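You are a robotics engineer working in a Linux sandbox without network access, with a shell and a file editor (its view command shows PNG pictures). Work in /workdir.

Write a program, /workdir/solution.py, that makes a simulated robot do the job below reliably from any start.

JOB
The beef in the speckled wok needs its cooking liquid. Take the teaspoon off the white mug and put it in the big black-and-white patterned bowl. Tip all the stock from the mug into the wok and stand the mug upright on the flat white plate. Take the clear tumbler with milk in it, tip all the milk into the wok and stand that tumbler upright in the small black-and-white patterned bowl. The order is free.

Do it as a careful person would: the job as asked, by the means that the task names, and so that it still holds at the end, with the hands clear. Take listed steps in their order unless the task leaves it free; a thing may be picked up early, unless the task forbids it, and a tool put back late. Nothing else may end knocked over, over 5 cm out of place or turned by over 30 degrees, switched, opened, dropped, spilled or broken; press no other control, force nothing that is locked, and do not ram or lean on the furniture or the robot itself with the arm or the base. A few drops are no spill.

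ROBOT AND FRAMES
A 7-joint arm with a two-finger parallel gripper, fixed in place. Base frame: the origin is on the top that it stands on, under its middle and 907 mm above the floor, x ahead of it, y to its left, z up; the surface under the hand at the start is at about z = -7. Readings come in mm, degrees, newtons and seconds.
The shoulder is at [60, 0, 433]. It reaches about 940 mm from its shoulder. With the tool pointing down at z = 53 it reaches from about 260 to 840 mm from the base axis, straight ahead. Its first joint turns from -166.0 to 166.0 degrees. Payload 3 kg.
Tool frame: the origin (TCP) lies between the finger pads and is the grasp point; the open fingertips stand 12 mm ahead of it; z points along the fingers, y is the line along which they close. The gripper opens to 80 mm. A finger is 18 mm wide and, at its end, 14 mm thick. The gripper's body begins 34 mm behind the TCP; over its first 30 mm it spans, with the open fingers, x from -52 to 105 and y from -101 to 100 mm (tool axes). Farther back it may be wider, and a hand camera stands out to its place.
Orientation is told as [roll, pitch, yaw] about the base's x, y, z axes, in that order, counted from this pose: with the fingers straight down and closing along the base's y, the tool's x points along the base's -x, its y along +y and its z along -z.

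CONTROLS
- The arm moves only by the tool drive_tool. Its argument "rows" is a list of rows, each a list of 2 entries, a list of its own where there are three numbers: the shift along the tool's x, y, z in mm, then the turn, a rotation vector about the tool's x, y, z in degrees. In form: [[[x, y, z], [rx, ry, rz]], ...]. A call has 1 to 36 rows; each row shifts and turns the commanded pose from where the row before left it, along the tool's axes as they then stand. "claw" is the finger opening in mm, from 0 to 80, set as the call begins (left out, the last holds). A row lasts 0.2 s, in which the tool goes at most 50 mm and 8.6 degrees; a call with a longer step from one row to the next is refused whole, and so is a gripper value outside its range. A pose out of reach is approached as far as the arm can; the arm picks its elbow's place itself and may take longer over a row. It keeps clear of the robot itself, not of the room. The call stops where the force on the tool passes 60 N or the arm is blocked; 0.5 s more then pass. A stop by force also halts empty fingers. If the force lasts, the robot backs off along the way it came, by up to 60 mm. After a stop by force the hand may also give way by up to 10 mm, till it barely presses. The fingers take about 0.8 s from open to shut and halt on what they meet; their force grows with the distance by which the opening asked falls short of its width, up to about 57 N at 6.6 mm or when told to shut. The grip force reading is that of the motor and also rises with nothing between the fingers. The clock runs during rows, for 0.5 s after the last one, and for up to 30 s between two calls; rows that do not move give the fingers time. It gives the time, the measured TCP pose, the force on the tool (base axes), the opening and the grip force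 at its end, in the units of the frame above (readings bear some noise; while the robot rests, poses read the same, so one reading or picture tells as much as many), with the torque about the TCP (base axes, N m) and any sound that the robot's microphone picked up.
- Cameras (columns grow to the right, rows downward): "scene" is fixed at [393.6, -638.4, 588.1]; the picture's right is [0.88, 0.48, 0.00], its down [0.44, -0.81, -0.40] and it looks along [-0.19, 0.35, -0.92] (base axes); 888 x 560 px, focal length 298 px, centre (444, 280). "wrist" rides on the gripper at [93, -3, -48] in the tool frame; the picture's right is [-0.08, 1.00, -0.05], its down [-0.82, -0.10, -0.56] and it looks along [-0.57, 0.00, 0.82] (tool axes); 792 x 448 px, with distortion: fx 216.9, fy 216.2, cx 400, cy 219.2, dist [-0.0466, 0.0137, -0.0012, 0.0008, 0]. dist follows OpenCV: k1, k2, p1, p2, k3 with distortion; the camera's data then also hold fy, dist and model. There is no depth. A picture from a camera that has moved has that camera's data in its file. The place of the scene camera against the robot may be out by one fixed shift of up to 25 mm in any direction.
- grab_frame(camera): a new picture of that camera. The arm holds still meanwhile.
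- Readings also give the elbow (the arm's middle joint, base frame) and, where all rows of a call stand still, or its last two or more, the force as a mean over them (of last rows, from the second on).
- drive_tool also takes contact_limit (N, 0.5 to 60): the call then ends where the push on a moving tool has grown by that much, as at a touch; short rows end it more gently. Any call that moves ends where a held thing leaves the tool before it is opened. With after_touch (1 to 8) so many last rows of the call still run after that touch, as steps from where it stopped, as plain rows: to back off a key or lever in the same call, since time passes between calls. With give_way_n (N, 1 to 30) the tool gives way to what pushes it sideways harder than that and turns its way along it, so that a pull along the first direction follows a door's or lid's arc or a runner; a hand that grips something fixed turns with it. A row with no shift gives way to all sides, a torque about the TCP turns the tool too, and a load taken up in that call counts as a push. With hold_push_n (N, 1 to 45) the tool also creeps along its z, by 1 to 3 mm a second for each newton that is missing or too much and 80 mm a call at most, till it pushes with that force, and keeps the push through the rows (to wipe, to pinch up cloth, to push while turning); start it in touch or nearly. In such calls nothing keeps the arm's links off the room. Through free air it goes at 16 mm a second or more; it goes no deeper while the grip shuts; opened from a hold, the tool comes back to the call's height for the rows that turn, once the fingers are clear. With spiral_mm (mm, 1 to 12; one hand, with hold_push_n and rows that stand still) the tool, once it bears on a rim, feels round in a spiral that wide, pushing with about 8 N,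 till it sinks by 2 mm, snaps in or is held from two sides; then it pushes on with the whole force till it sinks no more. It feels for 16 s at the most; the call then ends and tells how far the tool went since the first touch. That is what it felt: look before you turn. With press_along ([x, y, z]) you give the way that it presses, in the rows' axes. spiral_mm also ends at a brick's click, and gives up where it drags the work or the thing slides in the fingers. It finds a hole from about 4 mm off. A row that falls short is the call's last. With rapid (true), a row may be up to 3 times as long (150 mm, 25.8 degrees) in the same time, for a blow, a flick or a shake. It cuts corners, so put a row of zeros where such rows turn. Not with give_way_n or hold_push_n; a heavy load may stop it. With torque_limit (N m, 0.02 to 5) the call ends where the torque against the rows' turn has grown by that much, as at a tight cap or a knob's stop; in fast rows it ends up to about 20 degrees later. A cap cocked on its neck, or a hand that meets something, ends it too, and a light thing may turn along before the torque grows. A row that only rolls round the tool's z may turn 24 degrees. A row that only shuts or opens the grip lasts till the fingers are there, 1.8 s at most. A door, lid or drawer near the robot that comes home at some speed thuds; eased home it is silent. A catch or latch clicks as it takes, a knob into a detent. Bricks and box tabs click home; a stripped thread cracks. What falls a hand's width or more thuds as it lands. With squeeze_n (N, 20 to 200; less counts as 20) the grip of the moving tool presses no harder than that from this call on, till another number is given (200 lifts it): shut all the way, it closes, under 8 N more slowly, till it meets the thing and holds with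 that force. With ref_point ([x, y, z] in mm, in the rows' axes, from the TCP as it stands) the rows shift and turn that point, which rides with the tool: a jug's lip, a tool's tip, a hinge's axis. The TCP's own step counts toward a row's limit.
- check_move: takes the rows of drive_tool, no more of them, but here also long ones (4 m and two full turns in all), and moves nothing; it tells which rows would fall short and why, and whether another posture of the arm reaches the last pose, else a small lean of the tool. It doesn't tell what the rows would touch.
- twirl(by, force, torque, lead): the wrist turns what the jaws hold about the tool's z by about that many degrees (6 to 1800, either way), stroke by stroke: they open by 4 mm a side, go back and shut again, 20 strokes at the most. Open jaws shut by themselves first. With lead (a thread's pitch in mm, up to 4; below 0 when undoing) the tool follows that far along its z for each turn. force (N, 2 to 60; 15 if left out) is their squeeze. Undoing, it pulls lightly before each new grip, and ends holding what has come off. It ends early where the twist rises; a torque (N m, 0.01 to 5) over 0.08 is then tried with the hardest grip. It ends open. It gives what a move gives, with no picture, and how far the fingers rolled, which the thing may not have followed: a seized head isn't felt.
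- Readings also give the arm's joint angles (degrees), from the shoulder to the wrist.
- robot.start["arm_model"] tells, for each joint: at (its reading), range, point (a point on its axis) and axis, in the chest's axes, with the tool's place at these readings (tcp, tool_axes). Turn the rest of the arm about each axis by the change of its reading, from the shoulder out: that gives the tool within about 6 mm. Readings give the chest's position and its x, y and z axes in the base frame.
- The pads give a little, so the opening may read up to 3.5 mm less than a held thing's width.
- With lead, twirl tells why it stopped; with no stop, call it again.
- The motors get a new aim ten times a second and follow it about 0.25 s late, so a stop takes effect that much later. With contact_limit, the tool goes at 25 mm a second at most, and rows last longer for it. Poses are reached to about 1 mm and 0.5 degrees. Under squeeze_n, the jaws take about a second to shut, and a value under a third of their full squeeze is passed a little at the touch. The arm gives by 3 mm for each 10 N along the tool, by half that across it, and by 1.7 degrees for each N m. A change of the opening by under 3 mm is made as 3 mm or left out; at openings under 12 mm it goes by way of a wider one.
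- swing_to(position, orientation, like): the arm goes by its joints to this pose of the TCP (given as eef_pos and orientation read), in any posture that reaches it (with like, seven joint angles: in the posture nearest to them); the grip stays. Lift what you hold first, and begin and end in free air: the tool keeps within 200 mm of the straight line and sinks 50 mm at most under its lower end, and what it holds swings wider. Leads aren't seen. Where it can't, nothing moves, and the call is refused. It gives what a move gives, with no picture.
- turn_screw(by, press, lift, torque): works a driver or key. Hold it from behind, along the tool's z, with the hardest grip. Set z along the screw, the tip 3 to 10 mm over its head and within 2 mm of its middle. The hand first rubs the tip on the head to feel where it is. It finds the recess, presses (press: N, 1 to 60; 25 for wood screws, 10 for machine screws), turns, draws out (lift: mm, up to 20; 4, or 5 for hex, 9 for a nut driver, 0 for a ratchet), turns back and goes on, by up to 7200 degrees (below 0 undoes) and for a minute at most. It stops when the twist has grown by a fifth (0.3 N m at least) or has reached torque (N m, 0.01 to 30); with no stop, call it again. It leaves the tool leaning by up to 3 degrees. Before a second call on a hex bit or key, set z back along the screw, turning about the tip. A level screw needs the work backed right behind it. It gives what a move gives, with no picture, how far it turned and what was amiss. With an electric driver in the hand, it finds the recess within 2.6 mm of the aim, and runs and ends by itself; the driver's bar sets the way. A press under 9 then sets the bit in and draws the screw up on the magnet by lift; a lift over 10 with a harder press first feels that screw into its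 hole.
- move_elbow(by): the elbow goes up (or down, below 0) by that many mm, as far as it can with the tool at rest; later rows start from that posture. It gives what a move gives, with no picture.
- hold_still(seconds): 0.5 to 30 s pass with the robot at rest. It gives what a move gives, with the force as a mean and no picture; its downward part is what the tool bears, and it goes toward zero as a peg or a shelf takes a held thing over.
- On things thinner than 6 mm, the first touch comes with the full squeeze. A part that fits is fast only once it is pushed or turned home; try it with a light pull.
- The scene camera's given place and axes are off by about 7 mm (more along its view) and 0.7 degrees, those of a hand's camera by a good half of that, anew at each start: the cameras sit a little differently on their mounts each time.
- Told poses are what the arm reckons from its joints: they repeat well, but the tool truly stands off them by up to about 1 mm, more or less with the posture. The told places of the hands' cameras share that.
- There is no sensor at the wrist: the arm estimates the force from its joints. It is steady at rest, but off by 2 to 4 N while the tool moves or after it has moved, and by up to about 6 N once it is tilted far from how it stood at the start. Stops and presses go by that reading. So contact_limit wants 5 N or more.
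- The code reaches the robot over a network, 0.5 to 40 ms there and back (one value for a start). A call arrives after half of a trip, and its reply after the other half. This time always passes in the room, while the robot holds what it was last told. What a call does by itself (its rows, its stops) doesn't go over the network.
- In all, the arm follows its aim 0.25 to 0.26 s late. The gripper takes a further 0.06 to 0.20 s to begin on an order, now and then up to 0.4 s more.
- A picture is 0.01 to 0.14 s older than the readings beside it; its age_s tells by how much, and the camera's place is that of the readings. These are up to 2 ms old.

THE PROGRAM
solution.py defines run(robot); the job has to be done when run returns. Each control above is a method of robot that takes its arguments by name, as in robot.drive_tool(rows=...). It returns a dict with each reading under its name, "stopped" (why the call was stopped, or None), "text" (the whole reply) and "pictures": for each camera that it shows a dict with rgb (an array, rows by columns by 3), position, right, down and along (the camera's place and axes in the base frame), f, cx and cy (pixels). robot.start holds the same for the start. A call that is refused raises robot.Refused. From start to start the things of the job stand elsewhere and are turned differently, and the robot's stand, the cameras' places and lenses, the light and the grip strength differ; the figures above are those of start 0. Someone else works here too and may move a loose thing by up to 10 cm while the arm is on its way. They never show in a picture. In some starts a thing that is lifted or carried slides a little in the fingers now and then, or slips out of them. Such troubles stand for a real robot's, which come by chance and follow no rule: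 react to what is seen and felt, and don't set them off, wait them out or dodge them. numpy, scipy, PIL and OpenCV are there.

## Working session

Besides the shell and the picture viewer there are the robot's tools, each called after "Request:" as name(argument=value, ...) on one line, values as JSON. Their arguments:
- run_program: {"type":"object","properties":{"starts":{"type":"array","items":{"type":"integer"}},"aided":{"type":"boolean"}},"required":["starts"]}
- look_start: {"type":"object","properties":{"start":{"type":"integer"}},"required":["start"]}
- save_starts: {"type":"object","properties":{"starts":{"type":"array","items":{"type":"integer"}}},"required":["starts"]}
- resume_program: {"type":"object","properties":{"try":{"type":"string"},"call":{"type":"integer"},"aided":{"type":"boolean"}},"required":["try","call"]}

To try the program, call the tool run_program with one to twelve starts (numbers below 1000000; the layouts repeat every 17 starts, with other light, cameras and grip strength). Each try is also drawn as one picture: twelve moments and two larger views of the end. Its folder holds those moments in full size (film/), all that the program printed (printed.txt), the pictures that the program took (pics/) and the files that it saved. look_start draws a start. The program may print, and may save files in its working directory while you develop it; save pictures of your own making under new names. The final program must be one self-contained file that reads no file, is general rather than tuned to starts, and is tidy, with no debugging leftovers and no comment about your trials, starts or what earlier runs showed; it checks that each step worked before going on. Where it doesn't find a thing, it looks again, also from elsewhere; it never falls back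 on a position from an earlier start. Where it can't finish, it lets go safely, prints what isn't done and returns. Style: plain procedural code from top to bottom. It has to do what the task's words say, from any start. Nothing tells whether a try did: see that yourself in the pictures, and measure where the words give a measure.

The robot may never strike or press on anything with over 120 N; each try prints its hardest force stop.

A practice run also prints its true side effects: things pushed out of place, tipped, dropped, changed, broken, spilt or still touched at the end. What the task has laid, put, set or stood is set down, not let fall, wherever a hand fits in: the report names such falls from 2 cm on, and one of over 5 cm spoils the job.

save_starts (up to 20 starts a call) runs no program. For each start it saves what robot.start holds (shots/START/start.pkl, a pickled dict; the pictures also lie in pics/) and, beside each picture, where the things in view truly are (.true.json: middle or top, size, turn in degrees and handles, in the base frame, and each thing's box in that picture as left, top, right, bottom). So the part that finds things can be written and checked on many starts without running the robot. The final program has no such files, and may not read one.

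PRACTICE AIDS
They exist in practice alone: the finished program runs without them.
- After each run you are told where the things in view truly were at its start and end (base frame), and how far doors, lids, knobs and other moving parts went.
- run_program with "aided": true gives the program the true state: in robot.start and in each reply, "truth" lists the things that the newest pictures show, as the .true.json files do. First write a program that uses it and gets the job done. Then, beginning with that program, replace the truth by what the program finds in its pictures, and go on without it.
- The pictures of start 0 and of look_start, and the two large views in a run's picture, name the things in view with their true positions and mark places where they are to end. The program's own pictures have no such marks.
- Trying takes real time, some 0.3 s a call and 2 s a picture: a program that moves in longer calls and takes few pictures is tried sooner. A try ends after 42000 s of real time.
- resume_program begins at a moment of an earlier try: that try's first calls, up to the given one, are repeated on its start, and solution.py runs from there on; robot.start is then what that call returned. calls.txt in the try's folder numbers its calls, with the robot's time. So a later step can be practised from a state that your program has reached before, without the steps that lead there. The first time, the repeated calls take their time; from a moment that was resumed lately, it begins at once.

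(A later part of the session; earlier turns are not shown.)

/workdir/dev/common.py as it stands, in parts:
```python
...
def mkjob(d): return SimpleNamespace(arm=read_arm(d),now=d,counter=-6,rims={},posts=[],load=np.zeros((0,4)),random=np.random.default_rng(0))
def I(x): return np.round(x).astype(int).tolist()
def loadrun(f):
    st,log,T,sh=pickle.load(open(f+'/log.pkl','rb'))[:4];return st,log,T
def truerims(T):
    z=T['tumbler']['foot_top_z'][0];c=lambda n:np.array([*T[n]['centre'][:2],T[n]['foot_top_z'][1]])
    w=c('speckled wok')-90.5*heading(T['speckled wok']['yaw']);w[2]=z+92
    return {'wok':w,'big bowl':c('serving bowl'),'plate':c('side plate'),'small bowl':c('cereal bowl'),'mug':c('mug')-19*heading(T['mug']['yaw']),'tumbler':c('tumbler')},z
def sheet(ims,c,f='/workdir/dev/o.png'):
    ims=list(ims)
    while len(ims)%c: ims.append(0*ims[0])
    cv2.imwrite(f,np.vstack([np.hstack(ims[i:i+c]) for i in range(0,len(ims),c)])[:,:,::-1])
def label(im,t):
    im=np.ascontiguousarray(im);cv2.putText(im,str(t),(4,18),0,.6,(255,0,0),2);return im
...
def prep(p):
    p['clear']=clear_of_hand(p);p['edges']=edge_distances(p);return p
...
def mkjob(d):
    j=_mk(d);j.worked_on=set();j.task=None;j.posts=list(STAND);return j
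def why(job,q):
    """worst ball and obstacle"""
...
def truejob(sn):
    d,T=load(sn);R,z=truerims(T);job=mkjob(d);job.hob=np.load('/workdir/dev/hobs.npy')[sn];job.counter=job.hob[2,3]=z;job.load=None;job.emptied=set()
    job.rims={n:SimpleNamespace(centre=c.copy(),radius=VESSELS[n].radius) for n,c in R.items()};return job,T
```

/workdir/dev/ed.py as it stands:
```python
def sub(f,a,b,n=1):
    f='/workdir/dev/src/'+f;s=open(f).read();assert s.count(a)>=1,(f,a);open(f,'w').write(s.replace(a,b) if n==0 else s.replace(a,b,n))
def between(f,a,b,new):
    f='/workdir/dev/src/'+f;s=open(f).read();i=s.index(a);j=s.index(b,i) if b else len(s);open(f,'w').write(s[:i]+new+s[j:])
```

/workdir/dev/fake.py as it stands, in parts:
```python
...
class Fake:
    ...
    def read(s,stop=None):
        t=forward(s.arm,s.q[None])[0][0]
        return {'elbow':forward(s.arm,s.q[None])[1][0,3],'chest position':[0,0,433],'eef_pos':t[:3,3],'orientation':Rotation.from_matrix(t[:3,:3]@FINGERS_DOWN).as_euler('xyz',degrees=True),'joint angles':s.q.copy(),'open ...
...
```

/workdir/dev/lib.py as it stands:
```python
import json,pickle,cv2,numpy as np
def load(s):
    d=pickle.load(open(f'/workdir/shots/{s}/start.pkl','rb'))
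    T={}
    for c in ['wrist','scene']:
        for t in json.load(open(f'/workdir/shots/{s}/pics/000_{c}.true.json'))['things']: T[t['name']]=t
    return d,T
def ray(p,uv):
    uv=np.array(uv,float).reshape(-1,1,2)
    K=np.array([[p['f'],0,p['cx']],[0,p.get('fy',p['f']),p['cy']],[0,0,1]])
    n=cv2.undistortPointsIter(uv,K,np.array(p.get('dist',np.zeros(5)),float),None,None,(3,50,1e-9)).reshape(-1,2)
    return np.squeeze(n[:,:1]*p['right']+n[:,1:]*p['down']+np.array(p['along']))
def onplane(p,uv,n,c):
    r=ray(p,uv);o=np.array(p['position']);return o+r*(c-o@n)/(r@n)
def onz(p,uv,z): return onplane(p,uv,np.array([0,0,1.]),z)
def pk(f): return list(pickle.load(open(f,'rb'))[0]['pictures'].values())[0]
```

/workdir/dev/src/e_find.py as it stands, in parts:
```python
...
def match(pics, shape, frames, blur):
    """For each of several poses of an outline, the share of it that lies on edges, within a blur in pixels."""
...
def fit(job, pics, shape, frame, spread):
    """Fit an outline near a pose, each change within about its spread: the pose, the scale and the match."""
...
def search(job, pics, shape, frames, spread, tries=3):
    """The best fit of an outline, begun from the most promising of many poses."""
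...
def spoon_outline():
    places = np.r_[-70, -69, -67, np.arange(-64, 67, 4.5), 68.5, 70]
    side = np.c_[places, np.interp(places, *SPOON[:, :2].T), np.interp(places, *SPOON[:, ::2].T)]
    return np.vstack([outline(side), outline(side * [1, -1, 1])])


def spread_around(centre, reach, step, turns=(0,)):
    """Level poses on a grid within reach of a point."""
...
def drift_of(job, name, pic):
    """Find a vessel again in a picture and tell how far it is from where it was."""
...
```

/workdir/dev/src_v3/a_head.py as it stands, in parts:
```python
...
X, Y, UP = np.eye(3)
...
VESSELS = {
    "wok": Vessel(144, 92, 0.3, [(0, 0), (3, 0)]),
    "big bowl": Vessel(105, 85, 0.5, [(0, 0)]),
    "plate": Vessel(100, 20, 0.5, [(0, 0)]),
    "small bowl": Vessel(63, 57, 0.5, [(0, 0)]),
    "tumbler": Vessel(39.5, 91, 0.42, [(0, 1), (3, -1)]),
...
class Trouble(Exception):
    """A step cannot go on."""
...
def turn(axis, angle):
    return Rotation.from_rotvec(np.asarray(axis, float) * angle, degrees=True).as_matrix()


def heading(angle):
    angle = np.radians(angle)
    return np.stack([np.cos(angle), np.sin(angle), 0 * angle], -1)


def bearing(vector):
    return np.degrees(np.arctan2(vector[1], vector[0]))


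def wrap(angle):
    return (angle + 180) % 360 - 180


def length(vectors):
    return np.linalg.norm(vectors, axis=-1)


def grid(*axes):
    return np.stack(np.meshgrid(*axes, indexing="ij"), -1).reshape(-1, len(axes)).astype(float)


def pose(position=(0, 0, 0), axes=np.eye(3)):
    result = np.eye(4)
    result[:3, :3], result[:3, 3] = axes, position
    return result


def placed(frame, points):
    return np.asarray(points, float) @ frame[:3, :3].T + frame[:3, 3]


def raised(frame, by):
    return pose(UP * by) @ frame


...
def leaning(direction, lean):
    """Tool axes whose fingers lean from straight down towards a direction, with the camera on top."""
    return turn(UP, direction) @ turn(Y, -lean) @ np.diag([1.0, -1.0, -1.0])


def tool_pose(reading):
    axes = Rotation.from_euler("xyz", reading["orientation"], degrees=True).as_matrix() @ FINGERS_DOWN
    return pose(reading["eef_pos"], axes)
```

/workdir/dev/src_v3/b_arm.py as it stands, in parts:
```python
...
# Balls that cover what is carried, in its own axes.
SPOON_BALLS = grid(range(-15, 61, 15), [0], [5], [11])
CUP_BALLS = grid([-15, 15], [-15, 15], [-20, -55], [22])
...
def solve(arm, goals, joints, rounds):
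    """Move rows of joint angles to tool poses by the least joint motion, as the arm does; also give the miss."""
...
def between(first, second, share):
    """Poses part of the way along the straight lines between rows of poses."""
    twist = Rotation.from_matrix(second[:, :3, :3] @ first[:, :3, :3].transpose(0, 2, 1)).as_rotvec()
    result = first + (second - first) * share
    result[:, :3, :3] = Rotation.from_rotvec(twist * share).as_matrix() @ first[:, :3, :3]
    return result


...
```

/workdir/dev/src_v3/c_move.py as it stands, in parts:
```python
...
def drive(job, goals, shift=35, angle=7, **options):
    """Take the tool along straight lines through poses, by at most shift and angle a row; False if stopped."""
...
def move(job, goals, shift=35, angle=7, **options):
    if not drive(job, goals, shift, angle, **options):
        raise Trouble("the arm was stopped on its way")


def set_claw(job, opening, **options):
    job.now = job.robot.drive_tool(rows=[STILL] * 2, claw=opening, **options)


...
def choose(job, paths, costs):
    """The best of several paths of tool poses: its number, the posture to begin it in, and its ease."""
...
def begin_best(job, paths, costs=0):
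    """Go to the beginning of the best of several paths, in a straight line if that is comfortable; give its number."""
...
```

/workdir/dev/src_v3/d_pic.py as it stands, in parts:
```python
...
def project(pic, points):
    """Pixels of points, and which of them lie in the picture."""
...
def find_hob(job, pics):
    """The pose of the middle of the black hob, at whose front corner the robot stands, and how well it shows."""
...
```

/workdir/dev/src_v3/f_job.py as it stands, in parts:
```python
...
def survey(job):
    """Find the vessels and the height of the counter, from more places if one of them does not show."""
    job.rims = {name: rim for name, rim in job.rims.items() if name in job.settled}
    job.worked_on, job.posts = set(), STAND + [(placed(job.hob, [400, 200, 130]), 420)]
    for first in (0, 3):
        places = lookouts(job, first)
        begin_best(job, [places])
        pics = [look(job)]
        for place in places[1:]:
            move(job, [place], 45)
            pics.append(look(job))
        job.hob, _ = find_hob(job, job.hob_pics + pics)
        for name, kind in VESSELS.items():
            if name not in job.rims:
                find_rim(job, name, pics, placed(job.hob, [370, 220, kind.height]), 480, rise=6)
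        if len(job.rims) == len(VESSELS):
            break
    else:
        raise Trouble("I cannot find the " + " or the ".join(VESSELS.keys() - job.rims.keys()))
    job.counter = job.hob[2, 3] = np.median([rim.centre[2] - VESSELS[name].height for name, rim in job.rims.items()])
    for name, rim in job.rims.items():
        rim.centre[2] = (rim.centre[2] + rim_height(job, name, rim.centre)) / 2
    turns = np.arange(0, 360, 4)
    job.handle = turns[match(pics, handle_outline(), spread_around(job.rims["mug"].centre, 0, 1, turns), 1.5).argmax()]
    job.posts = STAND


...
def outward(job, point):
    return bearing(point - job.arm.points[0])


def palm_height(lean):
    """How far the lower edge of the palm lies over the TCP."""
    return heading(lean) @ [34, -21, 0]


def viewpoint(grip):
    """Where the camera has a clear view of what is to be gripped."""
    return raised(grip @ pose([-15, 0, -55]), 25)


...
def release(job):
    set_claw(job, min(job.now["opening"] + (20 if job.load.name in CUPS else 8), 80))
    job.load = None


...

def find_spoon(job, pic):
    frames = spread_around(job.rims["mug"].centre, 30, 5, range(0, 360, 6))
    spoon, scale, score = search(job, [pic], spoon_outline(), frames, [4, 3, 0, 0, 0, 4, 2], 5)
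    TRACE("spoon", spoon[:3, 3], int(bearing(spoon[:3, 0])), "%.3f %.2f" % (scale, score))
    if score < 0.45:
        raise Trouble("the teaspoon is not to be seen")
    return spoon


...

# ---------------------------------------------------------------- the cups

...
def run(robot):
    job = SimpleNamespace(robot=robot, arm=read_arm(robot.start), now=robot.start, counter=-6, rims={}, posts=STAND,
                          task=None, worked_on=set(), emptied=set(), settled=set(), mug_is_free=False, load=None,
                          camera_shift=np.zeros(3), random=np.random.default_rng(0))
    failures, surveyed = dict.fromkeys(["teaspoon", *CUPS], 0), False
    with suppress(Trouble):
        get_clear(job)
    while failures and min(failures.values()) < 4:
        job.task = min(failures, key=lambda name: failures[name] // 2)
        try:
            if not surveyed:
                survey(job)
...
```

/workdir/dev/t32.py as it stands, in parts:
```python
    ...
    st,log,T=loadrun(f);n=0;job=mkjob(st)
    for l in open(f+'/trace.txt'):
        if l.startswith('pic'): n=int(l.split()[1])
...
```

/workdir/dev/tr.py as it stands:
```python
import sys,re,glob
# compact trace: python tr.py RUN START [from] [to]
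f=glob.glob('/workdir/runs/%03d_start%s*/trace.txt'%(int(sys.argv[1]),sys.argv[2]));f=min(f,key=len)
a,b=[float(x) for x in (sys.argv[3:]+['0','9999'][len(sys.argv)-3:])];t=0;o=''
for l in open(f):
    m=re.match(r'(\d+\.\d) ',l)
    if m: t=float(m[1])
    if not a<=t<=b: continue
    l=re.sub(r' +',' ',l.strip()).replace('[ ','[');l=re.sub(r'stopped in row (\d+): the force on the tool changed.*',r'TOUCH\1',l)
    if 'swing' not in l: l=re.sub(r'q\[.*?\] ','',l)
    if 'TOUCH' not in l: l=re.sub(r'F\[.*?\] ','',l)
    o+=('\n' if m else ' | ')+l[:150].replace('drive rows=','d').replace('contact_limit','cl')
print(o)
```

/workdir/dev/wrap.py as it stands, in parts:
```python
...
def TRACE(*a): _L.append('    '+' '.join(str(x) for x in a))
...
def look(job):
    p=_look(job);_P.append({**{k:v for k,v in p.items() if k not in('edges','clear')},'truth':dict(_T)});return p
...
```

View /workdir/dev/o.png

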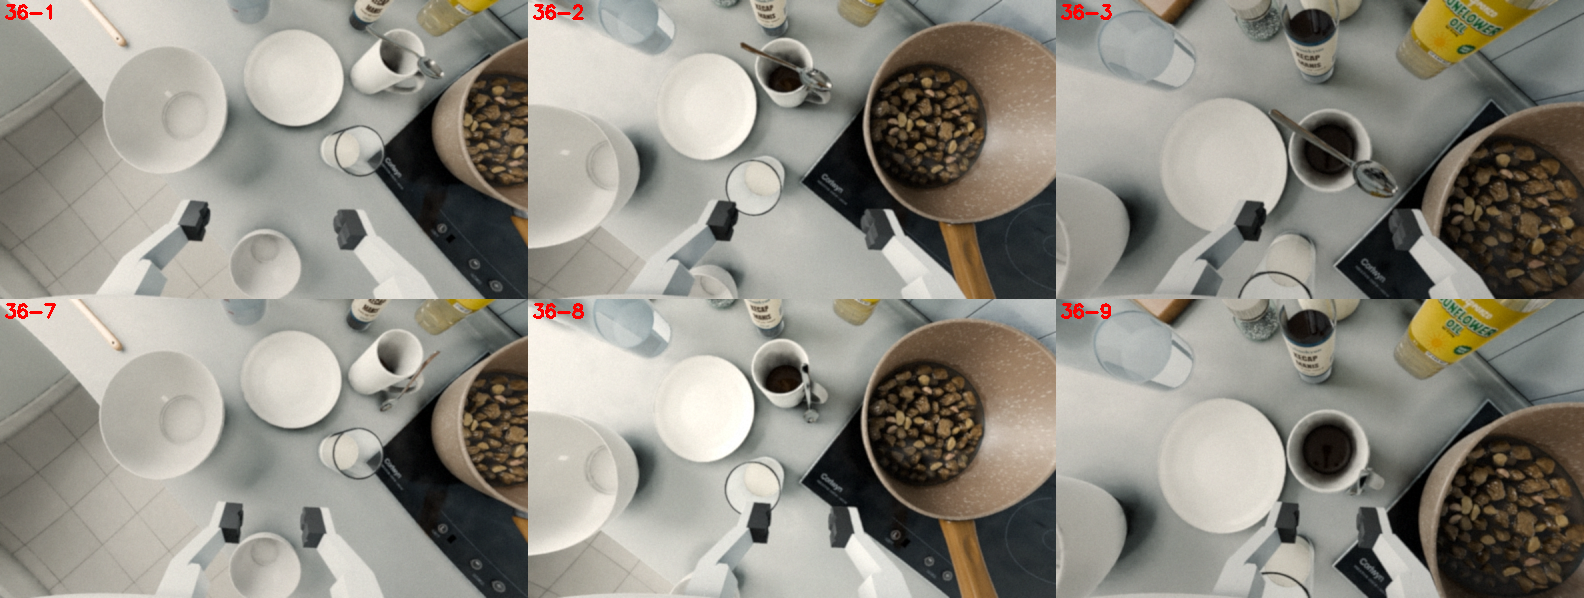

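```bash
cd /workdir/dev; cp src_v3/e_find.py src/; cat > t40.py <<'E'
from common import *
ims=[]
for f in ['021_start%d'%s for s in (0,2,3,4,6,7,9)]+['020_start36']:
    st,log,T=loadrun('/workdir/runs/'+f);R,z=truerims(T);t=T['teaspoon']
    pics=[prep(p) for p in (log[-3:] if f[2]=='1' else log[6:9])];old=[prep(p) for p in (log[1:4] if f[2]=='1' else log[:3])]
    if f[2]=='0': R,z=truerims(log[8]['truth'])
    job=mkjob(st);mug=R['mug'];t0=time.time();sh=spoon_outline()
    def top(fr): return fr[np.argsort(match(old,sh[::2],fr,3).clip(0)-match(pics,sh[::2],fr,3))[:40]]
    fr=spread_around(np.r_[mug[:2],z+2],250,9,range(0,360,10))
    for n,c in R.items(): fr=fr[length((fr[:,:3,3]-c)[:,:2])>0.8*VESSELS[n].radius]
    a=search(job,pics,sh,top(fr),[5,4,2,0,2,5,2],5);t1=time.time()
    le=np.array([pose(mug+heading(side)*40,turn(UP,way)@turn(Y,-pitch)@turn(X,roll))@pose(X*(70-95/np.sin(np.radians(pitch)))-UP*5,turn(Y,-5)) for side,way,pitch,roll in product(range(0,360,10),range(0,360,20),(55,63,71,79),range(0,360,60))])
    b=search(job,pics,sh,top(le),[4,3,3,25,4,4,2],5)
    print(f,len(fr),'true',t['centre'],I(wrap(t['yaw']+180)),t['tilt'],t['handles'],*['| %s %d %d %.2f'%(I(placed(x[0],[0,0,5])),bearing(x[0][:3,0]),np.degrees(np.arcsin(x[0][2,0])),x[2]) for x in (a,b)],I(100*b[0][:3,2]),'%.1fs %.1fs'%(t1-t0,time.time()-t1))
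    for p in pics[1:2+(f[2]=='0')]:
      im=p['rgb'].copy()
      for x,col in((a,(255,0,0)),(b,(0,200,0))):
        for u in project(p,placed(x[0],spoon_outline()[:,:3]))[0]: cv2.circle(im,tuple(I(u)),1,col,-1)
      ims.append(label(im[30:330,200:700],f))
sheet(ims,3)
E
python t40.py
```

```text
021_start0 71676 true [206.0, -649.0, 2.0] 143 6 [[191.0, -637.0, 3.0]] | [206, -647, 0] 142 1 0.66 | [250, -794, 61] 129 79 0.29 [65, 76, -3] 2.5s 1.0s
021_start2 68436 true [227.0, -760.0, 0.0] 37 13 [[242.0, -748.0, 0.0]] | [228, -762, -1] 38 0 0.58 | [349, -748, 54] 118 71 0.37 [16, 95, -26] 2.3s 1.1s
021_start3 70056 true [646.0, -296.0, 5.0] -42 4 [[660.0, -309.0, 4.0]] | [645, -293, 5] -42 0 0.65 | [758, -413, 60] 46 74 0.33 [-54, 84, -6] 2.2s 1.0s
021_start4 69300 true [290.0, -636.0, 2.0] -100 18 [[286.0, -655.0, 2.0]] | [290, -636, 0] -101 0 0.48 | [275, -694, 53] -98 47 0.36 [92, -35, -19] 2.6s 1.1s
021_start6 71532 true [610.0, -385.0, 4.0] -17 13 [[629.0, -390.0, 3.0]] | [610, -385, 2] -15 0 0.54 | [732, -420, 59] 159 76 0.33 [-13, 99, -11] 2.6s 1.1s
021_start7 66672 true [698.0, -401.0, 56.0] -3 69 [[706.0, -401.0, 74.0]] | [865, -609, -2] -25 -1 0.47 | [697, -401, 54] -2 69 0.49 [-92, 22, 34] 2.3s 1.1s
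021_start9 67104 true [301.0, -730.0, 95.0] -46 15 [[315.0, -744.0, 94.0]] | [205, -937, 0] 173 -2 0.44 | [324, -749, 58] -60 72 0.43 [63, 77, 11] 2.5s 1.2s
020_start36 68436 true [325.0, -675.0, 57.0] -71 68 [[327.0, -682.0, 75.0]] | [434, -925, -2] 40 0 0.40 | [324, -675, 54] -73 59 0.50 [3, -87, -49] 2.6s 1.0s
```

```bash
cd /workdir/dev; cat > t41.py <<'E'
from common import *
import re
for f in sorted(glob.glob('/workdir/runs/020_*')+glob.glob('/workdir/runs/019_*')):
    tr=open(f+'/trace.txt').read()
    if 'laid' not in tr: continue
    k=int(re.findall(r'pic (\d+)',tr[:tr.index('laid')])[-1])
    st,log,T=loadrun(f);R,z=truerims(log[2]['truth']);t=log[k]['truth']['teaspoon'];job=mkjob(st);b=R['big bowl']
    fr=spread_around(np.r_[b[:2],z+18],30,5,range(0,360,6))
    r=[search(job,[prep(log[i])],spoon_outline(),fr,[4,3,5,0,8,4,0],5) for i in (k,k-1,1)]
    print(f[-7:],I(turn(UP,-t['yaw']-180)@(np.array(t['centre'])-np.r_[b[:2],z])),t['tilt'],I(np.array(t['foot_top_z'])-z),re.findall(r'laid.* (\S+)',tr)[0],*['%.2f'%x[2] for x in r])
E
python t41.py
```

```text
start22 [-18, 2, 28] 13 [4, 51] 0.58 0.58 0.45 0.26
start26 [-18, -1, 27] 13 [5, 49] 0.52 0.57 0.42 0.34
start27 [-19, -1, 27] 13 [5, 50] 0.53 0.49 0.46 0.30
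start61 [-18, -1, 27] 12 [5, 49] 0.58 0.59 0.36 0.29
start28 [-18, 0, 27] 13 [5, 49] 0.57 0.58 0.41 0.25
start29 [-18, 0, 28] 13 [5, 50] 0.54 0.56 0.38 0.26
start30 [-19, 2, 27] 13 [5, 49] 0.57 0.57 0.43 0.32
start31 [-19, -2, 28] 13 [6, 50] 0.56 0.56 0.37 0.30
start32 [-18, 0, 28] 13 [5, 50] 0.59 0.61 0.43 0.29
start34 [-19, -1, 28] 13 [5, 51] 0.54 0.54 0.50 0.32
start35 [-18, 0, 27] 13 [5, 50] 0.59 0.54 0.46 0.34
start37 [-19, -1, 27] 13 [4, 51] 0.55 0.55 0.49 0.31
start38 [-18, 3, 28] 13 [5, 51] 0.56 0.53 0.44 0.29
start39 [-18, 1, 28] 14 [4, 51] 0.54 0.48 0.47 0.23
```

```bash
cd /workdir/dev; python - <<'E'
from ed import *
between('f_job.py','def find_spoon(job, pic):','# ---------------------------------------------------------------- the cups','''def spoon_on_mug(job, pic):
    """The pose of the spoon if it lies across the mug."""
    frames = spread_around(job.rims["mug"].centre, 30, 5, range(0, 360, 6))
    spoon, _, score = search(job, [pic], spoon_outline(), frames, [4, 3, 0, 0, 0, 4, 2], 5)
    TRACE("spoon", spoon[:3, 3], int(bearing(spoon[:3, 0])), "%.2f" % score)
    return spoon if score > 0.45 else None


def spoon_in_bowl(job, pic):
    level = spread_around(np.r_[job.rims["big bowl"].centre[:2], job.counter + 22], 30, 5, range(0, 360, 6))
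    frames = np.vstack([level @ pose(axes=turn(Y, pitch)) for pitch in (-14, 0, 14)])
    score = search(job, [pic], spoon_outline(), frames, [4, 3, 5, 0, 6, 4, 0], 5)[2]
    TRACE("laid", "%.2f" % score)
    return score > 0.38


def fallen_spoon(job):
    """The pose of the spoon flat on the counter or propped on the mug, where the first survey showed no such shape."""
    mug, shape = job.rims["mug"].centre, spoon_outline()
    flat = spread_around(np.r_[mug[:2], job.counter + 2], 250, 9, range(0, 360, 10))
    propped = np.array([
        pose(mug + heading(side) * 40, turn(UP, way) @ turn(Y, -pitch) @ turn(X, roll)) @ pose([-33, 0, -2])
        for side, way, pitch, roll in grid(range(0, 360, 10), range(0, 360, 20), [52, 61, 70, 79], range(0, 360, 60))])

    def gain(frames, blur):
        first, last = (match(job.surveys[number], shape[::2], frames, blur) for number in (0, -1))
        return last - np.maximum(first, 0)

    fits = np.array([fit(job, job.surveys[-1], shape, frame, spread)[0]
                     for frames, spread in ((flat, [5, 4, 3, 0, 2, 5, 2]), (propped, [4, 3, 3, 25, 4, 4, 2]))
                     for frame in frames[np.argsort(-gain(frames, 3))[:8]]])
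    gains = gain(fits, 1.2)
    TRACE("fallen", fits[gains.argmax()][:3, 3], int(bearing(fits[gains.argmax()][:3, 0])), (100 * gains).astype(int))
    if gains.max() < 0.25:
        raise Trouble("the teaspoon is not to be seen")
    return fits[gains.argmax()]


def take_spoon_off_mug(job):
    """Grip the spoon across its bowl and lift it; False if it does not lie on the mug."""
    job.worked_on = {"mug"}
    centre = job.rims["mug"].centre
    begin_best(job, [[viewpoint(pose(centre, leaning(outward(job, centre) + by, 35)))] for by in (-20, 0, 20)])
    before = np.zeros((4, 4))
    for _ in range(7):
        pic = look(job)
        drift_of(job, "mug", pic)
        spoon = spoon_on_mug(job, pic)
        if spoon is None:
            return False
        job.mug_is_free = False
        grips = [pose([-48, 0, 10.5], leaning(0, lean)) for lean in (45, 37, 28)]
        paths = [[raised(spoon @ grip, by) for by in (45, 0, 75)] for grip in grips]
        grip = grips[begin_best(job, paths, [0, 10, 24])]
        if length((spoon - before)[:3, 3]) < 10:
            if drive(job, [spoon @ grip], claw=50, contact_limit=8) and drift_of(job, "mug", look(job)) < 5:
                job.mug_is_free = True
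                pick_up(job, "teaspoon", spoon, grip)
                move(job, [raised(spoon @ grip, 75)], 20)
                return True
            move(job, [raised(spoon @ grip, 45)], 15)
        before = spoon
    raise Trouble("I cannot get hold of the teaspoon")


def take_fallen_spoon(job):
    """Grip a spoon that lies flat by its neck, where the pads turn it into line, and a propped one by its top."""
    spoon = fallen_spoon(job)
    flat = spoon[2, 0] < 0.5
    job.mug_is_free, job.worked_on = flat, set()
    point = placed(spoon, [-8, 0, 12] if flat else [60, 0, 0])
    away = pose(heading(bearing(point - job.rims["wok"].centre)) * 30 * flat)
    options = grid(bearing(spoon[:3, 0]) + np.array([0, 180]), range(-60, 61, 15), [0, 15, 30])
    grips = [pose(point, leaning(direction + skew, lean)) for direction, skew, lean in options]
    paths = [[raised(grip, 100), grip, raised(away @ grip, 50), raised(away @ grip, 125)] for grip in grips]
    number = begin_best(job, paths, np.abs(options[:, 1]) / 5)
    drive(job, [raised(grips[number], -8 * flat)], 4, claw=40 + abs(options[number, 1]) / 1.5, contact_limit=6)
    tool = raised(tool_pose(job.now), 2)
    if tool[2, 3] > point[2] + 15:
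        raise Trouble("the hand does not get down to the teaspoon")
    move(job, [tool])
    spoon = pose(point, turn(UP, options[number, 1] * flat)) @ pose(-point) @ spoon
    job.mug_is_free = True
    pick_up(job, "teaspoon", spoon, np.linalg.inv(spoon) @ tool)
    move(job, paths[number][2:], 15)


def laying_path(job, direction, lean):
    """Tool poses that lower the spoon into the big bowl as far as the palm and the round bottom allow."""
    bowl = job.rims["big bowl"]
    ends = placed(pose(axes=leaning(0, lean)) @ np.linalg.inv(job.load.grip), [[-70, 0, 6], [-47, 0, 0], [70, 0, -2]])
    backs = bowl.radius * np.linspace(0.63, -0.63, 15)
    floors = job.counter + 80 * np.abs((ends[:, 0] - backs[:, None]) / bowl.radius) ** 3
    rises = np.maximum((floors - ends[:, 2]).max(1) - bowl.centre[2], 5 - palm_height(lean))
    tool = pose(bowl.centre - heading(direction) * backs[rises.argmin()] + UP * rises.min(), leaning(direction, lean))
    return [pose(tool[:3, 3] + UP * 100, leaning(direction, 38)), raised(tool, 35), tool]


def move_spoon(job):
    if not take_spoon_off_mug(job):
        take_fallen_spoon(job)
    job.worked_on = {"big bowl"}
    for _ in range(4):
        options = grid(outward(job, job.rims["big bowl"].centre) + np.arange(-40, 61, 20), range(11, 39, 3))
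        paths = np.array([laying_path(job, *option) for option in options])
        heights = (paths[:, -1] @ np.linalg.inv(job.load.grip))[:, 2, 3]
        option = options[begin_best(job, paths, 4 * (heights - heights.min()))]
        if drift_of(job, "big bowl", look(job)) < 15:
            break
    above, near, lay = laying_path(job, *option)
    if drive(job, [near, raised(lay, 15)], 20, 5):
        drive(job, [lay], 3, contact_limit=6)
    release(job)
    move(job, [near, above], 20)
    if not spoon_in_bowl(job, look(job)):
        raise Trouble("the teaspoon does not show in the big bowl")


''')
sub('f_job.py','''        job.hob, _ = find_hob(job, job.hob_pics + pics)
''','''        job.surveys.append(pics)
        job.hob, _ = find_hob(job, job.hob_pics + pics)
''')
sub('f_job.py','''camera_shift=np.zeros(3), random''','''surveys=[], camera_shift=np.zeros(3), random''')
sub('b_arm.py','SPOON_BALLS = grid(range(-15, 61, 15), [0], [5], [11])','SPOON_BALLS = grid(range(-60, 61, 15), [0], [5], [11])')
E
cat > drop.py <<'E'


_pick_up=pick_up;_n=[0]
def pick_up(job,name,place,grip):
    _n[0]+=1
    if _n[0]>1: return _pick_up(job,name,place,grip)
    set_claw(job,0)
    move(job,[raised(place@grip,np.random.default_rng().uniform(22,32))],8)
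    set_claw(job,job.now['opening']+3);set_claw(job,38);raise Trouble('dropped')
_move_spoon=move_spoon
class Enough(Exception): pass
def move_spoon(job):
    _move_spoon(job);raise Enough()
__run=_run
def _run(r):
    with suppress(Enough): __run(r)
E
./build.sh wrap.py drop.py
```

```text
1176 ../solution.py
```

Request:
run_program(starts=[0,2,3,6,7,36], aided=true)

```text
start 0: the program ran to its end; ended at 70 s after 47 calls; force stops 0; side effects: none; picture: runs/022_start0/film.png
truly, at the start (base frame, mm): teaspoon middle [276.0, -766.0, 94.0], turned 115.0 degrees; serving bowl middle [655.0, -615.0, 35.0], turned 143.0 degrees; mug middle [268.0, -750.0, 40.0], turned 115.0 degrees; speckled wok middle [33.0, -566.0, 51.0], turned 72.0 degrees; side plate middle [460.0, -744.0, 3.0], turned 126.0 degrees; tumbler middle [344.0, -621.0, 39.0], turned 131.0 degrees; cereal bowl middle [389.0, -397.0, 22.0], turned 136.0 degrees
truly, at the end (base frame, mm): teaspoon middle [651.0, -596.0, 21.0], turned 94.0 degrees; serving bowl middle [655.0, -615.0, 35.0], turned 143.0 degrees; mug middle [268.0, -750.0, 40.0], turned 115.0 degrees; speckled wok middle [33.0, -566.0, 51.0], turned 72.0 degrees; side plate middle [460.0, -744.0, 3.0], turned 126.0 degrees; tumbler middle [344.0, -621.0, 39.0], turned 131.0 degrees; cereal bowl middle [389.0, -397.0, 22.0], turned 136.0 degrees; measuring jug middle [629.0, -904.0, 65.0], turned -9.0 degrees
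truly, parts that move: left zone key slides from 0 (shut) to 2 (open) mm: -0 at the start, -0 to -0 on the way, -0 at the end; minus key slides from 0 (shut) to 2 (open) mm: -0 at the start, -0 to -0 on the way, -0 at the end
Trouble with the teaspoon: dropped.

start 2: the program ran to its end; ended at 195 s after 112 calls; force stops 0; side effects: none; picture: runs/022_start2/film.png
truly, at the start (base frame, mm): teaspoon middle [365.0, -713.0, 94.0], turned 153.0 degrees; serving bowl middle [722.0, -552.0, 35.0], turned 134.0 degrees; mug middle [349.0, -705.0, 40.0], turned 153.0 degrees; speckled wok middle [99.0, -556.0, 51.0], turned 97.0 degrees; side plate middle [520.0, -672.0, 3.0], turned 153.0 degrees; tumbler middle [404.0, -546.0, 39.0], turned 147.0 degrees; cereal bowl middle [508.0, -316.0, 22.0], turned -165.0 degrees; left zone key middle [144.0, -425.0, -2.0], slid to -0.0 (shut 0.0, open 2.0); minus key middle [69.0, -366.0, -2.0], slid to -0.0 (shut 0.0, open 2.0); plus key middle [30.0, -335.0, -2.0], slid to -0.0 (shut 0.0, open 2.0)
truly, at the end (base frame, mm): teaspoon middle [281.0, -759.0, 0.0], turned 165.0 degrees; serving bowl middle [722.0, -552.0, 35.0], turned 134.0 degrees; mug middle [503.0, -675.0, 46.0], turned -170.0 degrees; speckled wok middle [99.0, -556.0, 51.0], turned 97.0 degrees; side plate middle [520.0, -672.0, 3.0], turned 153.0 degrees; tumbler middle [508.0, -315.0, 51.0], turned 122.0 degrees; cereal bowl middle [507.0, -315.0, 22.0], turned -165.0 degrees; left zone key middle [144.0, -425.0, -2.0], slid to -0.0 (shut 0.0, open 2.0); beef chunk middle [167.0, -586.0, 17.0], turned 148.0 degrees; beef chunk middle [210.0, -632.0, 25.0], turned 73.0 degrees; beef chunk middle [182.0, -618.0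, 17.0], turned 141.0 degrees; minus key middle [69.0, -366.0, -2.0], slid to -0.0 (shut 0.0, open 2.0); beef chunk middle [144.0, -596.0, 17.0], turned -161.0 degrees
truly, parts that move: left zone key slides from 0 (shut) to 2 (open) mm: -0 at the start, -0 to -0 on the way, -0 at the end; minus key slides from 0 (shut) to 2 (open) mm: -0 at the start, -0 to -0 on the way, -0 at the end; plus key slides from 0 (shut) to 2 (open) mm: -0 at the start, -0 to -0 on the way, -0 at the end; right zone key slides from 0 (shut) to 2 (open) mm: -0 at the start, -0 to -0 on the way, -0 at the end
Trouble with the teaspoon: dropped.
Trouble with the teaspoon: the arm has no room for a move.
Trouble with the teaspoon: the arm has no room for a move.
Trouble with the teaspoon: the teaspoon is not in the fingers.
Not done: the teaspoon is not set down at the big bowl.

start 3: the program ran to its end; ended at 198 s after 113 calls; force stops 0; side effects: none; picture: runs/022_start3/film.png
truly, at the start (base frame, mm): teaspoon middle [750.0, -375.0, 96.0], turned 174.0 degrees; serving bowl middle [877.0, 68.0, 38.0], turned 117.0 degrees; mug middle [732.0, -373.0, 43.0], turned 174.0 degrees; speckled wok middle [458.0, -359.0, 54.0], turned 117.0 degrees; side plate middle [888.0, -215.0, 6.0], turned -174.0 degrees; tumbler middle [688.0, -220.0, 42.0], turned 164.0 degrees; cereal bowl middle [602.0, 72.0, 24.0], turned 101.0 degrees
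truly, at the end (base frame, mm): teaspoon middle [664.0, -481.0, 3.0], turned -19.0 degrees; serving bowl middle [877.0, 68.0, 38.0], turned 117.0 degrees; mug middle [869.0, -218.0, 49.0], turned -169.0 degrees; speckled wok middle [458.0, -359.0, 54.0], turned 117.0 degrees; side plate middle [888.0, -215.0, 6.0], turned -174.0 degrees; tumbler middle [602.0, 72.0, 54.0], turned 141.0 degrees; cereal bowl middle [602.0, 72.0, 24.0], turned 101.0 degrees; left zone key middle [419.0, -247.0, 1.0], slid to -0.0 (shut 0.0, open 2.0); top hob unit pan drawer middle [456.0, -106.0, -127.0], slid to 0.0 (shut 0.0, open 475.0); minus key middle [324.0, -247.0, 1.0], slid to -0.0 (shut 0.0, open 2.0); beef chunk middle [495.0, -375.0, 20.0], turned -103.0 degrees; beef chunk middle [514.0, -381.0, 20.0], turned -141.0 degrees
truly, parts that move: top hob unit pan drawer slides from 0 (shut) to 475 (open) mm: 0 at the start, 0 to 0 on the way, 0 at the end; left zone key slides from 0 (shut) to 2 (open) mm: -0 at the start, -0 to -0 on the way, -0 at the end; minus key slides from 0 (shut) to 2 (open) mm: -0 at the start, -0 to -0 on the way, -0 at the end; plus key slides from 0 (shut) to 2 (open) mm: -0 at the start, -0 to -0 on the way, -0 at the end; top left unit drawer slides from 0 (shut) to 475 (open) mm: 0 at the start, 0 to 0 on the way, 0 at the end
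Trouble with the teaspoon: dropped.
Trouble with the teaspoon: the arm has no room for a move.
Trouble with the teaspoon: the teaspoon is not to be seen.
Trouble with the teaspoon: the teaspoon is not in the fingers.
Not done: the teaspoon is not set down at the big bowl.

start 6: the program ran to its end; ended at 85 s after 45 calls; force stops 0; side effects: teaspoon was let fall 3 cm into its place; picture: runs/022_start6/film.png
truly, at the start (base frame, mm): teaspoon middle [728.0, -385.0, 95.0], turned -174.0 degrees; serving bowl middle [832.0, -19.0, 37.0], turned -2.0 degrees; mug middle [710.0, -387.0, 42.0], turned -174.0 degrees; speckled wok middle [428.0, -392.0, 52.0], turned 118.0 degrees; side plate middle [886.0, -237.0, 4.0], turned 179.0 degrees; tumbler middle [683.0, -228.0, 40.0], turned 169.0 degrees; cereal bowl middle [540.0, 52.0, 23.0], turned -7.0 degrees
truly, at the end (base frame, mm): teaspoon middle [851.0, -13.0, 20.0], turned -159.0 degrees; serving bowl middle [832.0, -19.0, 37.0], turned -2.0 degrees; mug middle [710.0, -387.0, 42.0], turned -174.0 degrees; speckled wok middle [428.0, -392.0, 52.0], turned 118.0 degrees; side plate middle [886.0, -237.0, 4.0], turned 179.0 degrees; tumbler middle [683.0, -228.0, 40.0], turned 169.0 degrees; cereal bowl middle [540.0, 52.0, 23.0], turned -7.0 degrees; measuring jug middle [1077.0, -205.0, 67.0], turned 73.0 degrees; sweet soy bottle middle [930.0, -428.0, 86.0], turned 150.0 degrees; lid middle [1037.0, -387.0, 48.0], turned -144.0 degrees; salt jar middle [1037.0, -387.0, 23.0], turned -144.0 degrees
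truly, parts that move: top hob unit pan drawer slides from 0 (shut) to 475 (open) mm: 0 at the start, 0 to 0 on the way, 0 at the end; left zone key slides from 0 (shut) to 2 (open) mm: -0 at the start, -0 to -0 on the way, -0 at the end; minus key slides from 0 (shut) to 2 (open) mm: -0 at the start, -0 to -0 on the way, -0 at the end; top left unit drawer slides from 0 (shut) to 475 (open) mm: 0 at the start, 0 to 0 on the way, 0 at the end
Trouble with the teaspoon: dropped.

start 7: the program ran to its end; ended at 196 s after 111 calls; force stops 0; side effects: none; picture: runs/022_start7/film.png
truly, at the start (base frame, mm): teaspoon middle [753.0, -411.0, 92.0], turned -174.0 degrees; serving bowl middle [946.0, -61.0, 34.0], turned -125.0 degrees; mug middle [735.0, -413.0, 39.0], turned -174.0 degrees; speckled wok middle [458.0, -419.0, 49.0], turned 131.0 degrees; side plate middle [864.0, -282.0, 1.0], turned 166.0 degrees; tumbler middle [694.0, -250.0, 37.0], turned 160.0 degrees; cereal bowl middle [697.0, -5.0, 20.0], turned 76.0 degrees; left zone key middle [417.0, -287.0, -4.0], slid to -0.0 (shut 0.0, open 2.0); minus key middle [322.0, -278.0, -4.0], slid to -0.0 (shut 0.0, open 2.0); garlic slice middle [458.0, -435.0, 24.0], turned -118.0 degrees; shallot slice middle [421.0, -444.0, 22.0], turned -126.0 degrees; beef chunk middle [438.0, -434.0, 18.0], turned 179.0 degrees; beef chunk middle [481.0, -415.0, 15.0], turned -167.0 degrees; beef chunk middle [507.0, -405.0, 15.0], turned -171.0 degrees; plus key middle [273.0, -273.0, -4.0], slid to -0.0 (shut 0.0, open 2.0); shallot slice middle [448.0, -464.0, 24.0], turned -120.0 degrees
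truly, at the end (base frame, mm): teaspoon middle [764.0, -464.0, -1.0], turned 173.0 degrees; serving bowl middle [946.0, -61.0, 34.0], turned -125.0 degrees; mug middle [853.0, -297.0, 45.0], turned -121.0 degrees; speckled wok middle [458.0, -419.0, 49.0], turned 131.0 degrees; side plate middle [864.0, -282.0, 1.0], turned 166.0 degrees; tumbler middle [696.0, -4.0, 50.0], turned -154.0 degrees; cereal bowl middle [696.0, -4.0, 20.0], turned 76.0 degrees; left zone key middle [417.0, -287.0, -4.0], slid to -0.0 (shut 0.0, open 2.0); top hob unit pan drawer middle [468.0, -150.0, -131.0], slid to 0.0 (shut 0.0, open 475.0); minus key middle [322.0, -278.0, -4.0], slid to -0.0 (shut 0.0, open 2.0); beef chunk middle [482.0, -415.0, 15.0], turned -166.0 degrees; beef chunk middle [519.0, -424.0, 16.0], turned -126.0 degrees; beef chunk middle [538.0, -431.0, 14.0], turned 179.0 degrees; shallot slice middle [567.0, -441.0, 24.0], turned -120.0 degrees; beef chunk middle [498.0, -426.0, 16.0], turned -88.0 degrees
truly, parts that move: left zone key slides from 0 (shut) to 2 (open) mm: -0 at the start, -0 to -0 on the way, -0 at the end; minus key slides from 0 (shut) to 2 (open) mm: -0 at the start, -0 to -0 on the way, -0 at the end; plus key slides from 0 (shut) to 2 (open) mm: -0 at the start, -0 to -0 on the way, -0 at the end; right zone key slides from 0 (shut) to 2 (open) mm: -0 at the start, -0 to -0 on the way, -0 at the end; top hob unit pan drawer slides from 0 (shut) to 475 (open) mm: 0 at the start, 0 to 0 on the way, 0 at the end; top left unit drawer slides from 0 (shut) to 475 (open) mm: 0 at the start, 0 to 0 on the way, 0 at the end
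Trouble with the teaspoon: dropped.
Trouble with the teaspoon: the teaspoon is not in the fingers.
Trouble with the teaspoon: the teaspoon is not to be seen.
Trouble with the teaspoon: the arm has no room for a move.
Not done: the teaspoon is not set down at the big bowl.

start 36: the program ran to its end; ended at 73 s after 46 calls; force stops 0; side effects: none; picture: runs/022_start36/film.png
truly, at the start (base frame, mm): teaspoon middle [365.0, -713.0, 94.0], turned 153.0 degrees; serving bowl middle [722.0, -552.0, 35.0], turned 134.0 degrees; mug middle [349.0, -705.0, 40.0], turned 153.0 degrees; speckled wok middle [99.0, -556.0, 51.0], turned 97.0 degrees; side plate middle [520.0, -672.0, 3.0], turned 153.0 degrees; tumbler middle [404.0, -546.0, 39.0], turned 147.0 degrees; cereal bowl middle [508.0, -316.0, 22.0], turned -165.0 degrees
truly, at the end (base frame, mm): teaspoon middle [703.0, -553.0, 21.0], turned 169.0 degrees; serving bowl middle [722.0, -552.0, 35.0], turned 134.0 degrees; mug middle [349.0, -705.0, 40.0], turned 153.0 degrees; speckled wok middle [99.0, -556.0, 51.0], turned 97.0 degrees; side plate middle [520.0, -672.0, 3.0], turned 153.0 degrees; tumbler middle [404.0, -546.0, 39.0], turned 147.0 degrees; cereal bowl middle [508.0, -316.0, 22.0], turned -165.0 degrees; measuring jug middle [662.0, -832.0, 65.0], turned -20.0 degrees; dip dish middle [841.0, -887.0, 8.0], turned 87.0 degrees; salt jar middle [496.0, -907.0, 22.0], turned 81.0 degrees
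truly, parts that move: left zone key slides from 0 (shut) to 2 (open) mm: -0 at the start, -0 to -0 on the way, -0 at the end; minus key slides from 0 (shut) to 2 (open) mm: -0 at the start, -0 to -0 on the way, -0 at the end
Trouble with the teaspoon: dropped.
```

```bash
cd /workdir/dev; cat > sp.py <<'E'
import sys,re,subprocess
for s in sys.argv[2:]:
    o=subprocess.run(['python','tr.py',sys.argv[1],s],capture_output=True,text=True).stdout
    o=o[o.index('dropped')-200:] if 'dropped' in o else o;print('==',s);on=0;out=[]
    for l in o.split('\n'):
        P=l.split(' | ')
        if on and re.search('claw|cl=',P[0]): out.append(re.sub(r'\.\d','',P[0][:P[0].index('op')])+P[0][P[0].index('op'):])
        for p in P[1:]:
            if p.startswith('fallen'): on=1;g=[int(x) for x in re.findall(r'-?\d+',p[p.rindex('['):])];p='\n  '+p[:p.rindex('[')]+'g%d/%d'%(max(g[:8]),max(g[8:]))
            if 'teaspoon [' in p or 'fallen' in p or 'TROUBLE' in p or 'laid' in p or on and p.startswith('best'): out.append(re.sub(r' (None|\[[^\]]*\])$','',p) if p.startswith('best') else p.replace('TRUE teaspoon','T'))
            if 'TROUBLE' in p or 'laid' in p: on=0
    print(' | '.join(out))
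E
python sp.py 22 0 2 3 6 7 36
```

```text
== 0
T [276 -766 125 115 3] | T [275 -764 94 115 15] | TROUBLE dropped | T [275 -764 119 115 15] | T [275 -764 169 115 15] | T [654 -600 149 93 19] | T [651 -593 49 93 30] | T [652 -593 34 94 30] | T [651 -596 21 94 15] | laid 0.58
== 2
T [365 -713 122 153 1] | T [281 -759 0 165 13] | TROUBLE dropped | 
  fallen [282.1 -760.2 -6.1] -14 g26/24 | best 11 of 54 ease -34 cost 3 | TROUBLE the arm has no room for a move | 
  fallen [283.4 -757.1 -5.4] -17 g26/12 | best 10 of 54 ease -34 cost 3 | TROUBLE the arm has no room for a move | 
  fallen [502.6 -642.7 59.5] 158 g40/41 | best 12 of 54 ease 5 cost 0 | 187 d25 claw=40 cl=6 [492 -638 118] op 40.1/0.0 | 189 d2 claw=0 [492. -638 119] op 0.0/36.6 | TROUBLE the teaspoon is not in the fingers
== 3
T [701 -419 23 -42 55] | T [664 -481 3 -19 160] | TROUBLE dropped | 
  fallen [671. -480.6 -6. ] 173 g28/27 | best 31 of 54 ease -44 cost 9 | TROUBLE the arm has no room for a move | 
  fallen [850.7 -395.3 -2. ] -115 g9/7 | TROUBLE the teaspoon is not to be seen | 
  fallen [885.5 -177. 66.6] 50 g34/38 | best 2 of 54 ease 11 cost 12 | 190 d26 claw=80 cl=6 [894 -169. 124] op 80.0/0.0 | 192 d2 claw=0 [894 -169. 126] op 0.0/24.4 | TROUBLE the teaspoon is not in the fingers
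== 6
T [654 -365 52 156 135] | T [617 -323 7 164 176] | TROUBLE dropped | 
  fallen [620.2 -325. -4.5] -21 g48/20 | best 18 of 54 ease -11 cost 6 | 69 d27 claw=60 cl=6 [613. -321 11] F[0 0 0] op 60.3/0.1 TOUCH26 | 71 d2 claw=0 [612 -321 13] op 4.5/34.5 | T [616 -320 6 -176 152] | T [615 -320 31 -176 152] | T [635 -298 124 -176 151] | best 30 of 60 ease 5 cost 0 | T [820 -19 151 -167 138] | T [818 -21 63 -165 151] | 82 d6 cl=6 [814 -24. 53] op 4.4/34.3 | T [819 -21 47 -165 151] | 83 d2 claw=12 [814 -23 54. ] op 12.4/0.1 | T [851 -13 20 -159 168] | laid 0.53
== 7
T [712 -447 57 -159 69] | T [764 -464 -1 173 13] | TROUBLE dropped | 
  fallen [777.9 -451.1 54.5] 88 g30/31 | best 50 of 54 ease 8 cost 9 | 65 d26 claw=70 cl=6 [779 -436 113] op 70.3/0.0 | 68 d2 claw=0 [779 -436. 115] op 0.0/36.3 | TROUBLE the teaspoon is not in the fingers | 
  fallen [763.3 -465.1 -7.4] -5 g23/11 | TROUBLE the teaspoon is not to be seen | 
  fallen [763.9 -460.5 -5.1] -3 g50/45 | best 8 of 54 ease -29 cost 6 | TROUBLE the arm has no room for a move
== 36
T [365 -713 124 153 3] | T [361 -712 94 155 17] | TROUBLE dropped | T [361 -713 119 156 17] | T [360 -712 168 156 17] | T [704 -553 146 178 21] | T [694 -555 47 177 32] | T [696 -555 34 178 31] | T [703 -553 21 169 13] | laid 0.53
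```

```bash
cd /workdir/dev; cat > t42.py <<'E'
from common import *
for f in ['022_start2','022_start3','022_start7']+['021_start%d'%s for s in (0,1,2,3,4,6,8)]:
    sn=int(f[9:]);job,T0=truejob(sn);st,log,T=loadrun('/workdir/runs/'+f);t=T['teaspoon']
    job.rims['mug'].centre=job.rims['plate'].centre+UP*84;job.rims['tumbler'].centre=job.rims['small bowl'].centre+UP*46
    spoon=pose([*t['centre'][:2],job.counter+2],turn(UP,t['yaw']+180))
    print(f,I(placed(np.linalg.inv(job.hob),spoon[:3,3])),I(wrap(t['yaw']+180-bearing(job.hob[:3,0]))))
    for x,sk,le in((-8,60,[0,15,30]),(-8,60,[45]),(-47,30,[0,15,30,45]),(15,60,[0,15,30,45])):
        point = placed(spoon, [x, 0, 12])
        options = grid(bearing(spoon[:3, 0]) + np.array([0, 180]), range(-sk, sk+1, 15), le)
        grips = [pose(point, leaning(direction + skew, lean)) for direction, skew, lean in options]
        paths = [[raised(grip, 100), grip] for grip in grips]
        n,q,e=choose(job,paths,0*options[:,1])
        print('  ',x,I(options[n][1:]),I(e),why(job,solve(job.arm,grips[n],q[None],20)[0][0]))
E
python t42.py; python - <<'E'
import sys;sys.path.insert(0,'/workdir/dev')
from common import *
H=np.load('/workdir/dev/hobs.npy');D={}
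for s in range(80):
    d,T=load(s)
    for n,t in T.items():
        c=placed(np.linalg.inv(H[s]),t['centre'])
        if 300<c[0]<700 and c[1]<100 and 0<c[2]<250 and n not in('mug','teaspoon'): D.setdefault(n,[]).append([*c,*t['size']])
for n,v in D.items(): print(n,len(v),I(np.min(v,0)),I(np.max(v,0)))
E
```

```text
022_start2 [385, -20, 2] 24
   -8 [-15, 15] -18 clear -18 H[-34, 0, -65] at hob [329, -31, 68]; j7 end 7
   -8 [60, 45] -39 clear -39 H[12, 94, -43] at hob [286, 8, 53]; j2 end 12
   -47 [0, 0] -35 clear -34 H[-34, 0, -65] at hob [311, -53, 79]; j7 end 7
   15 [-30, 15] -7 clear -7 H[100, 0, -60] at hob [479, -22, 98]; j2 end 7
022_start3 [329, -82, 2] 161
   -8 [-30, 30] -44 clear -43 H[0, 35, -80] at hob [284, -77, 83]; j2 end 21
   -8 [30, 45] -57 clear -56 H[-34, 0, -95] at hob [247, -102, 57]; j2 end 20
   -47 [15, 45] -38 clear -38 H[0, 0, -130] at hob [282, -91, 106]; j2 end 13
   15 [-30, 0] -40 clear -40 H[-12, 94, -43] at hob [236, -130, 57]; j2 end 18
022_start7 [445, -8, 2] -5
   -8 [-15, 30] -24 clear -11 H[100, 0, -60] at hob [490, -27, 116]; j2 end 0
   -8 [-60, 45] -33 clear -19 H[0, 75, -125] at hob [331, 41, 102]; j2 end 0
   -47 [0, 15] -18 clear -16 H[-34, 0, -95] at hob [341, 1, 97]; j2 end 6
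   15 [-45, 45] -443 clear -28 H[100, 0, -60] at hob [483, -43, 205]; j2 end 0
021_start0 [287, 96, 2] -171
   -8 [60, 0] 0 clear 0 H[0, 20, 0] at hob [313, 91, 14]; j2 end 33
   -8 [60, 45] 0 clear 0 H[0, 20, 0] at hob [276, 105, 14]; j2 end 29
   -47 [-15, 0] 0 clear 0 H[0, 20, 0] at hob [335, 124, 14]; j2 end 31
   15 [60, 45] 0 clear 0 H[0, -20, 0] at hob [291, 87, 14]; j2 end 31
021_start1 [328, -49, 2] 65
   -8 [-30, 0] -37 clear -36 H[-12, -94, -43] at hob [260, 14, 57]; j7 end 13
   -8 [-30, 45] -63 clear -63 H[-12, -94, -43] at hob [238, -2, 36]; j2 end 20
   -47 [-30, 15] -44 clear -44 H[12, 94, -43] at hob [253, -15, 59]; j4 end 13
   15 [-45, 0] -26 clear -26 H[-34, 0, -65] at hob [302, -47, 79]; j7 end 7
021_start2 [344, -55, 2] 76
   -8 [-45, 15] -51 clear -50 H[-12, -94, -43] at hob [274, 6, 52]; j4 end 9
   -8 [60, 45] -62 clear -62 H[-12, 94, -43] at hob [249, -103, 36]; j2 end 11
   -47 [30, 15] -51 clear -50 H[-12, 94, -43] at hob [236, -104, 52]; j2 end 12
   15 [-45, 15] -39 clear -39 H[-34, 0, -65] at hob [305, -66, 68]; j2 end 15
021_start3 [311, 103, 2] -42
   -8 [-60, 0] 0 clear 0 H[0, -70, -80] at hob [236, 123, 94]; j2 end 38
   -8 [-60, 45] 0 clear 0 H[0, -20, 0] at hob [324, 104, 14]; j2 end 34
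   -47 [-30, 45] 0 clear 0 H[0, -20, 0] at hob [295, 141, 14]; j2 end 39
   15 [-60, 45] 0 clear 0 H[0, -20, 0] at hob [342, 89, 14]; j2 end 31
021_start4 [341, 102, 2] -57
   -8 [-45, 30] 0 clear 0 H[0, 20, 0] at hob [317, 113, 14]; j2 end 33
   -8 [-30, 45] 0 clear 0 H[0, 20, 0] at hob [317, 107, 14]; j2 end 29
   -47 [-30, 45] 0 clear 0 H[0, 20, 0] at hob [295, 140, 14]; j2 end 31
   15 [-30, 45] 0 clear 0 H[0, 20, 0] at hob [329, 88, 14]; j2 end 27
021_start6 [269, 44, 2] -17
   -8 [60, 30] -8 clear -7 H[100, 0, -60] at hob [220, 8, 116]; j2 end 31
   -8 [45, 45] -2 clear -1 H[0, -20, 0] at hob [271, 29, 14]; j2 end 15
   -47 [30, 30] -32 clear -31 H[0, -20, 0] at hob [228, 38, 14]; j2 end 31
   15 [60, 45] 0 clear 0 H[0, 20, 0] at hob [270, 54, 14]; j2 end 18
021_start8 [290, 67, 2] -24
   -8 [45, 30] -8 clear -7 H[100, 0, -60] at hob [229, 50, 116]; j2 end 33
   -8 [60, 45] 0 clear 0 H[0, 20, 0] at hob [271, 87, 14]; j2 end 29
   -47 [30, 45] -7 clear -6 H[12, -94, -43] at hob [279, -5, 53]; j2 end 27
   15 [60, 45] 0 clear 0 H[0, 20, 0] at hob [292, 77, 14]; j2 end 24
```

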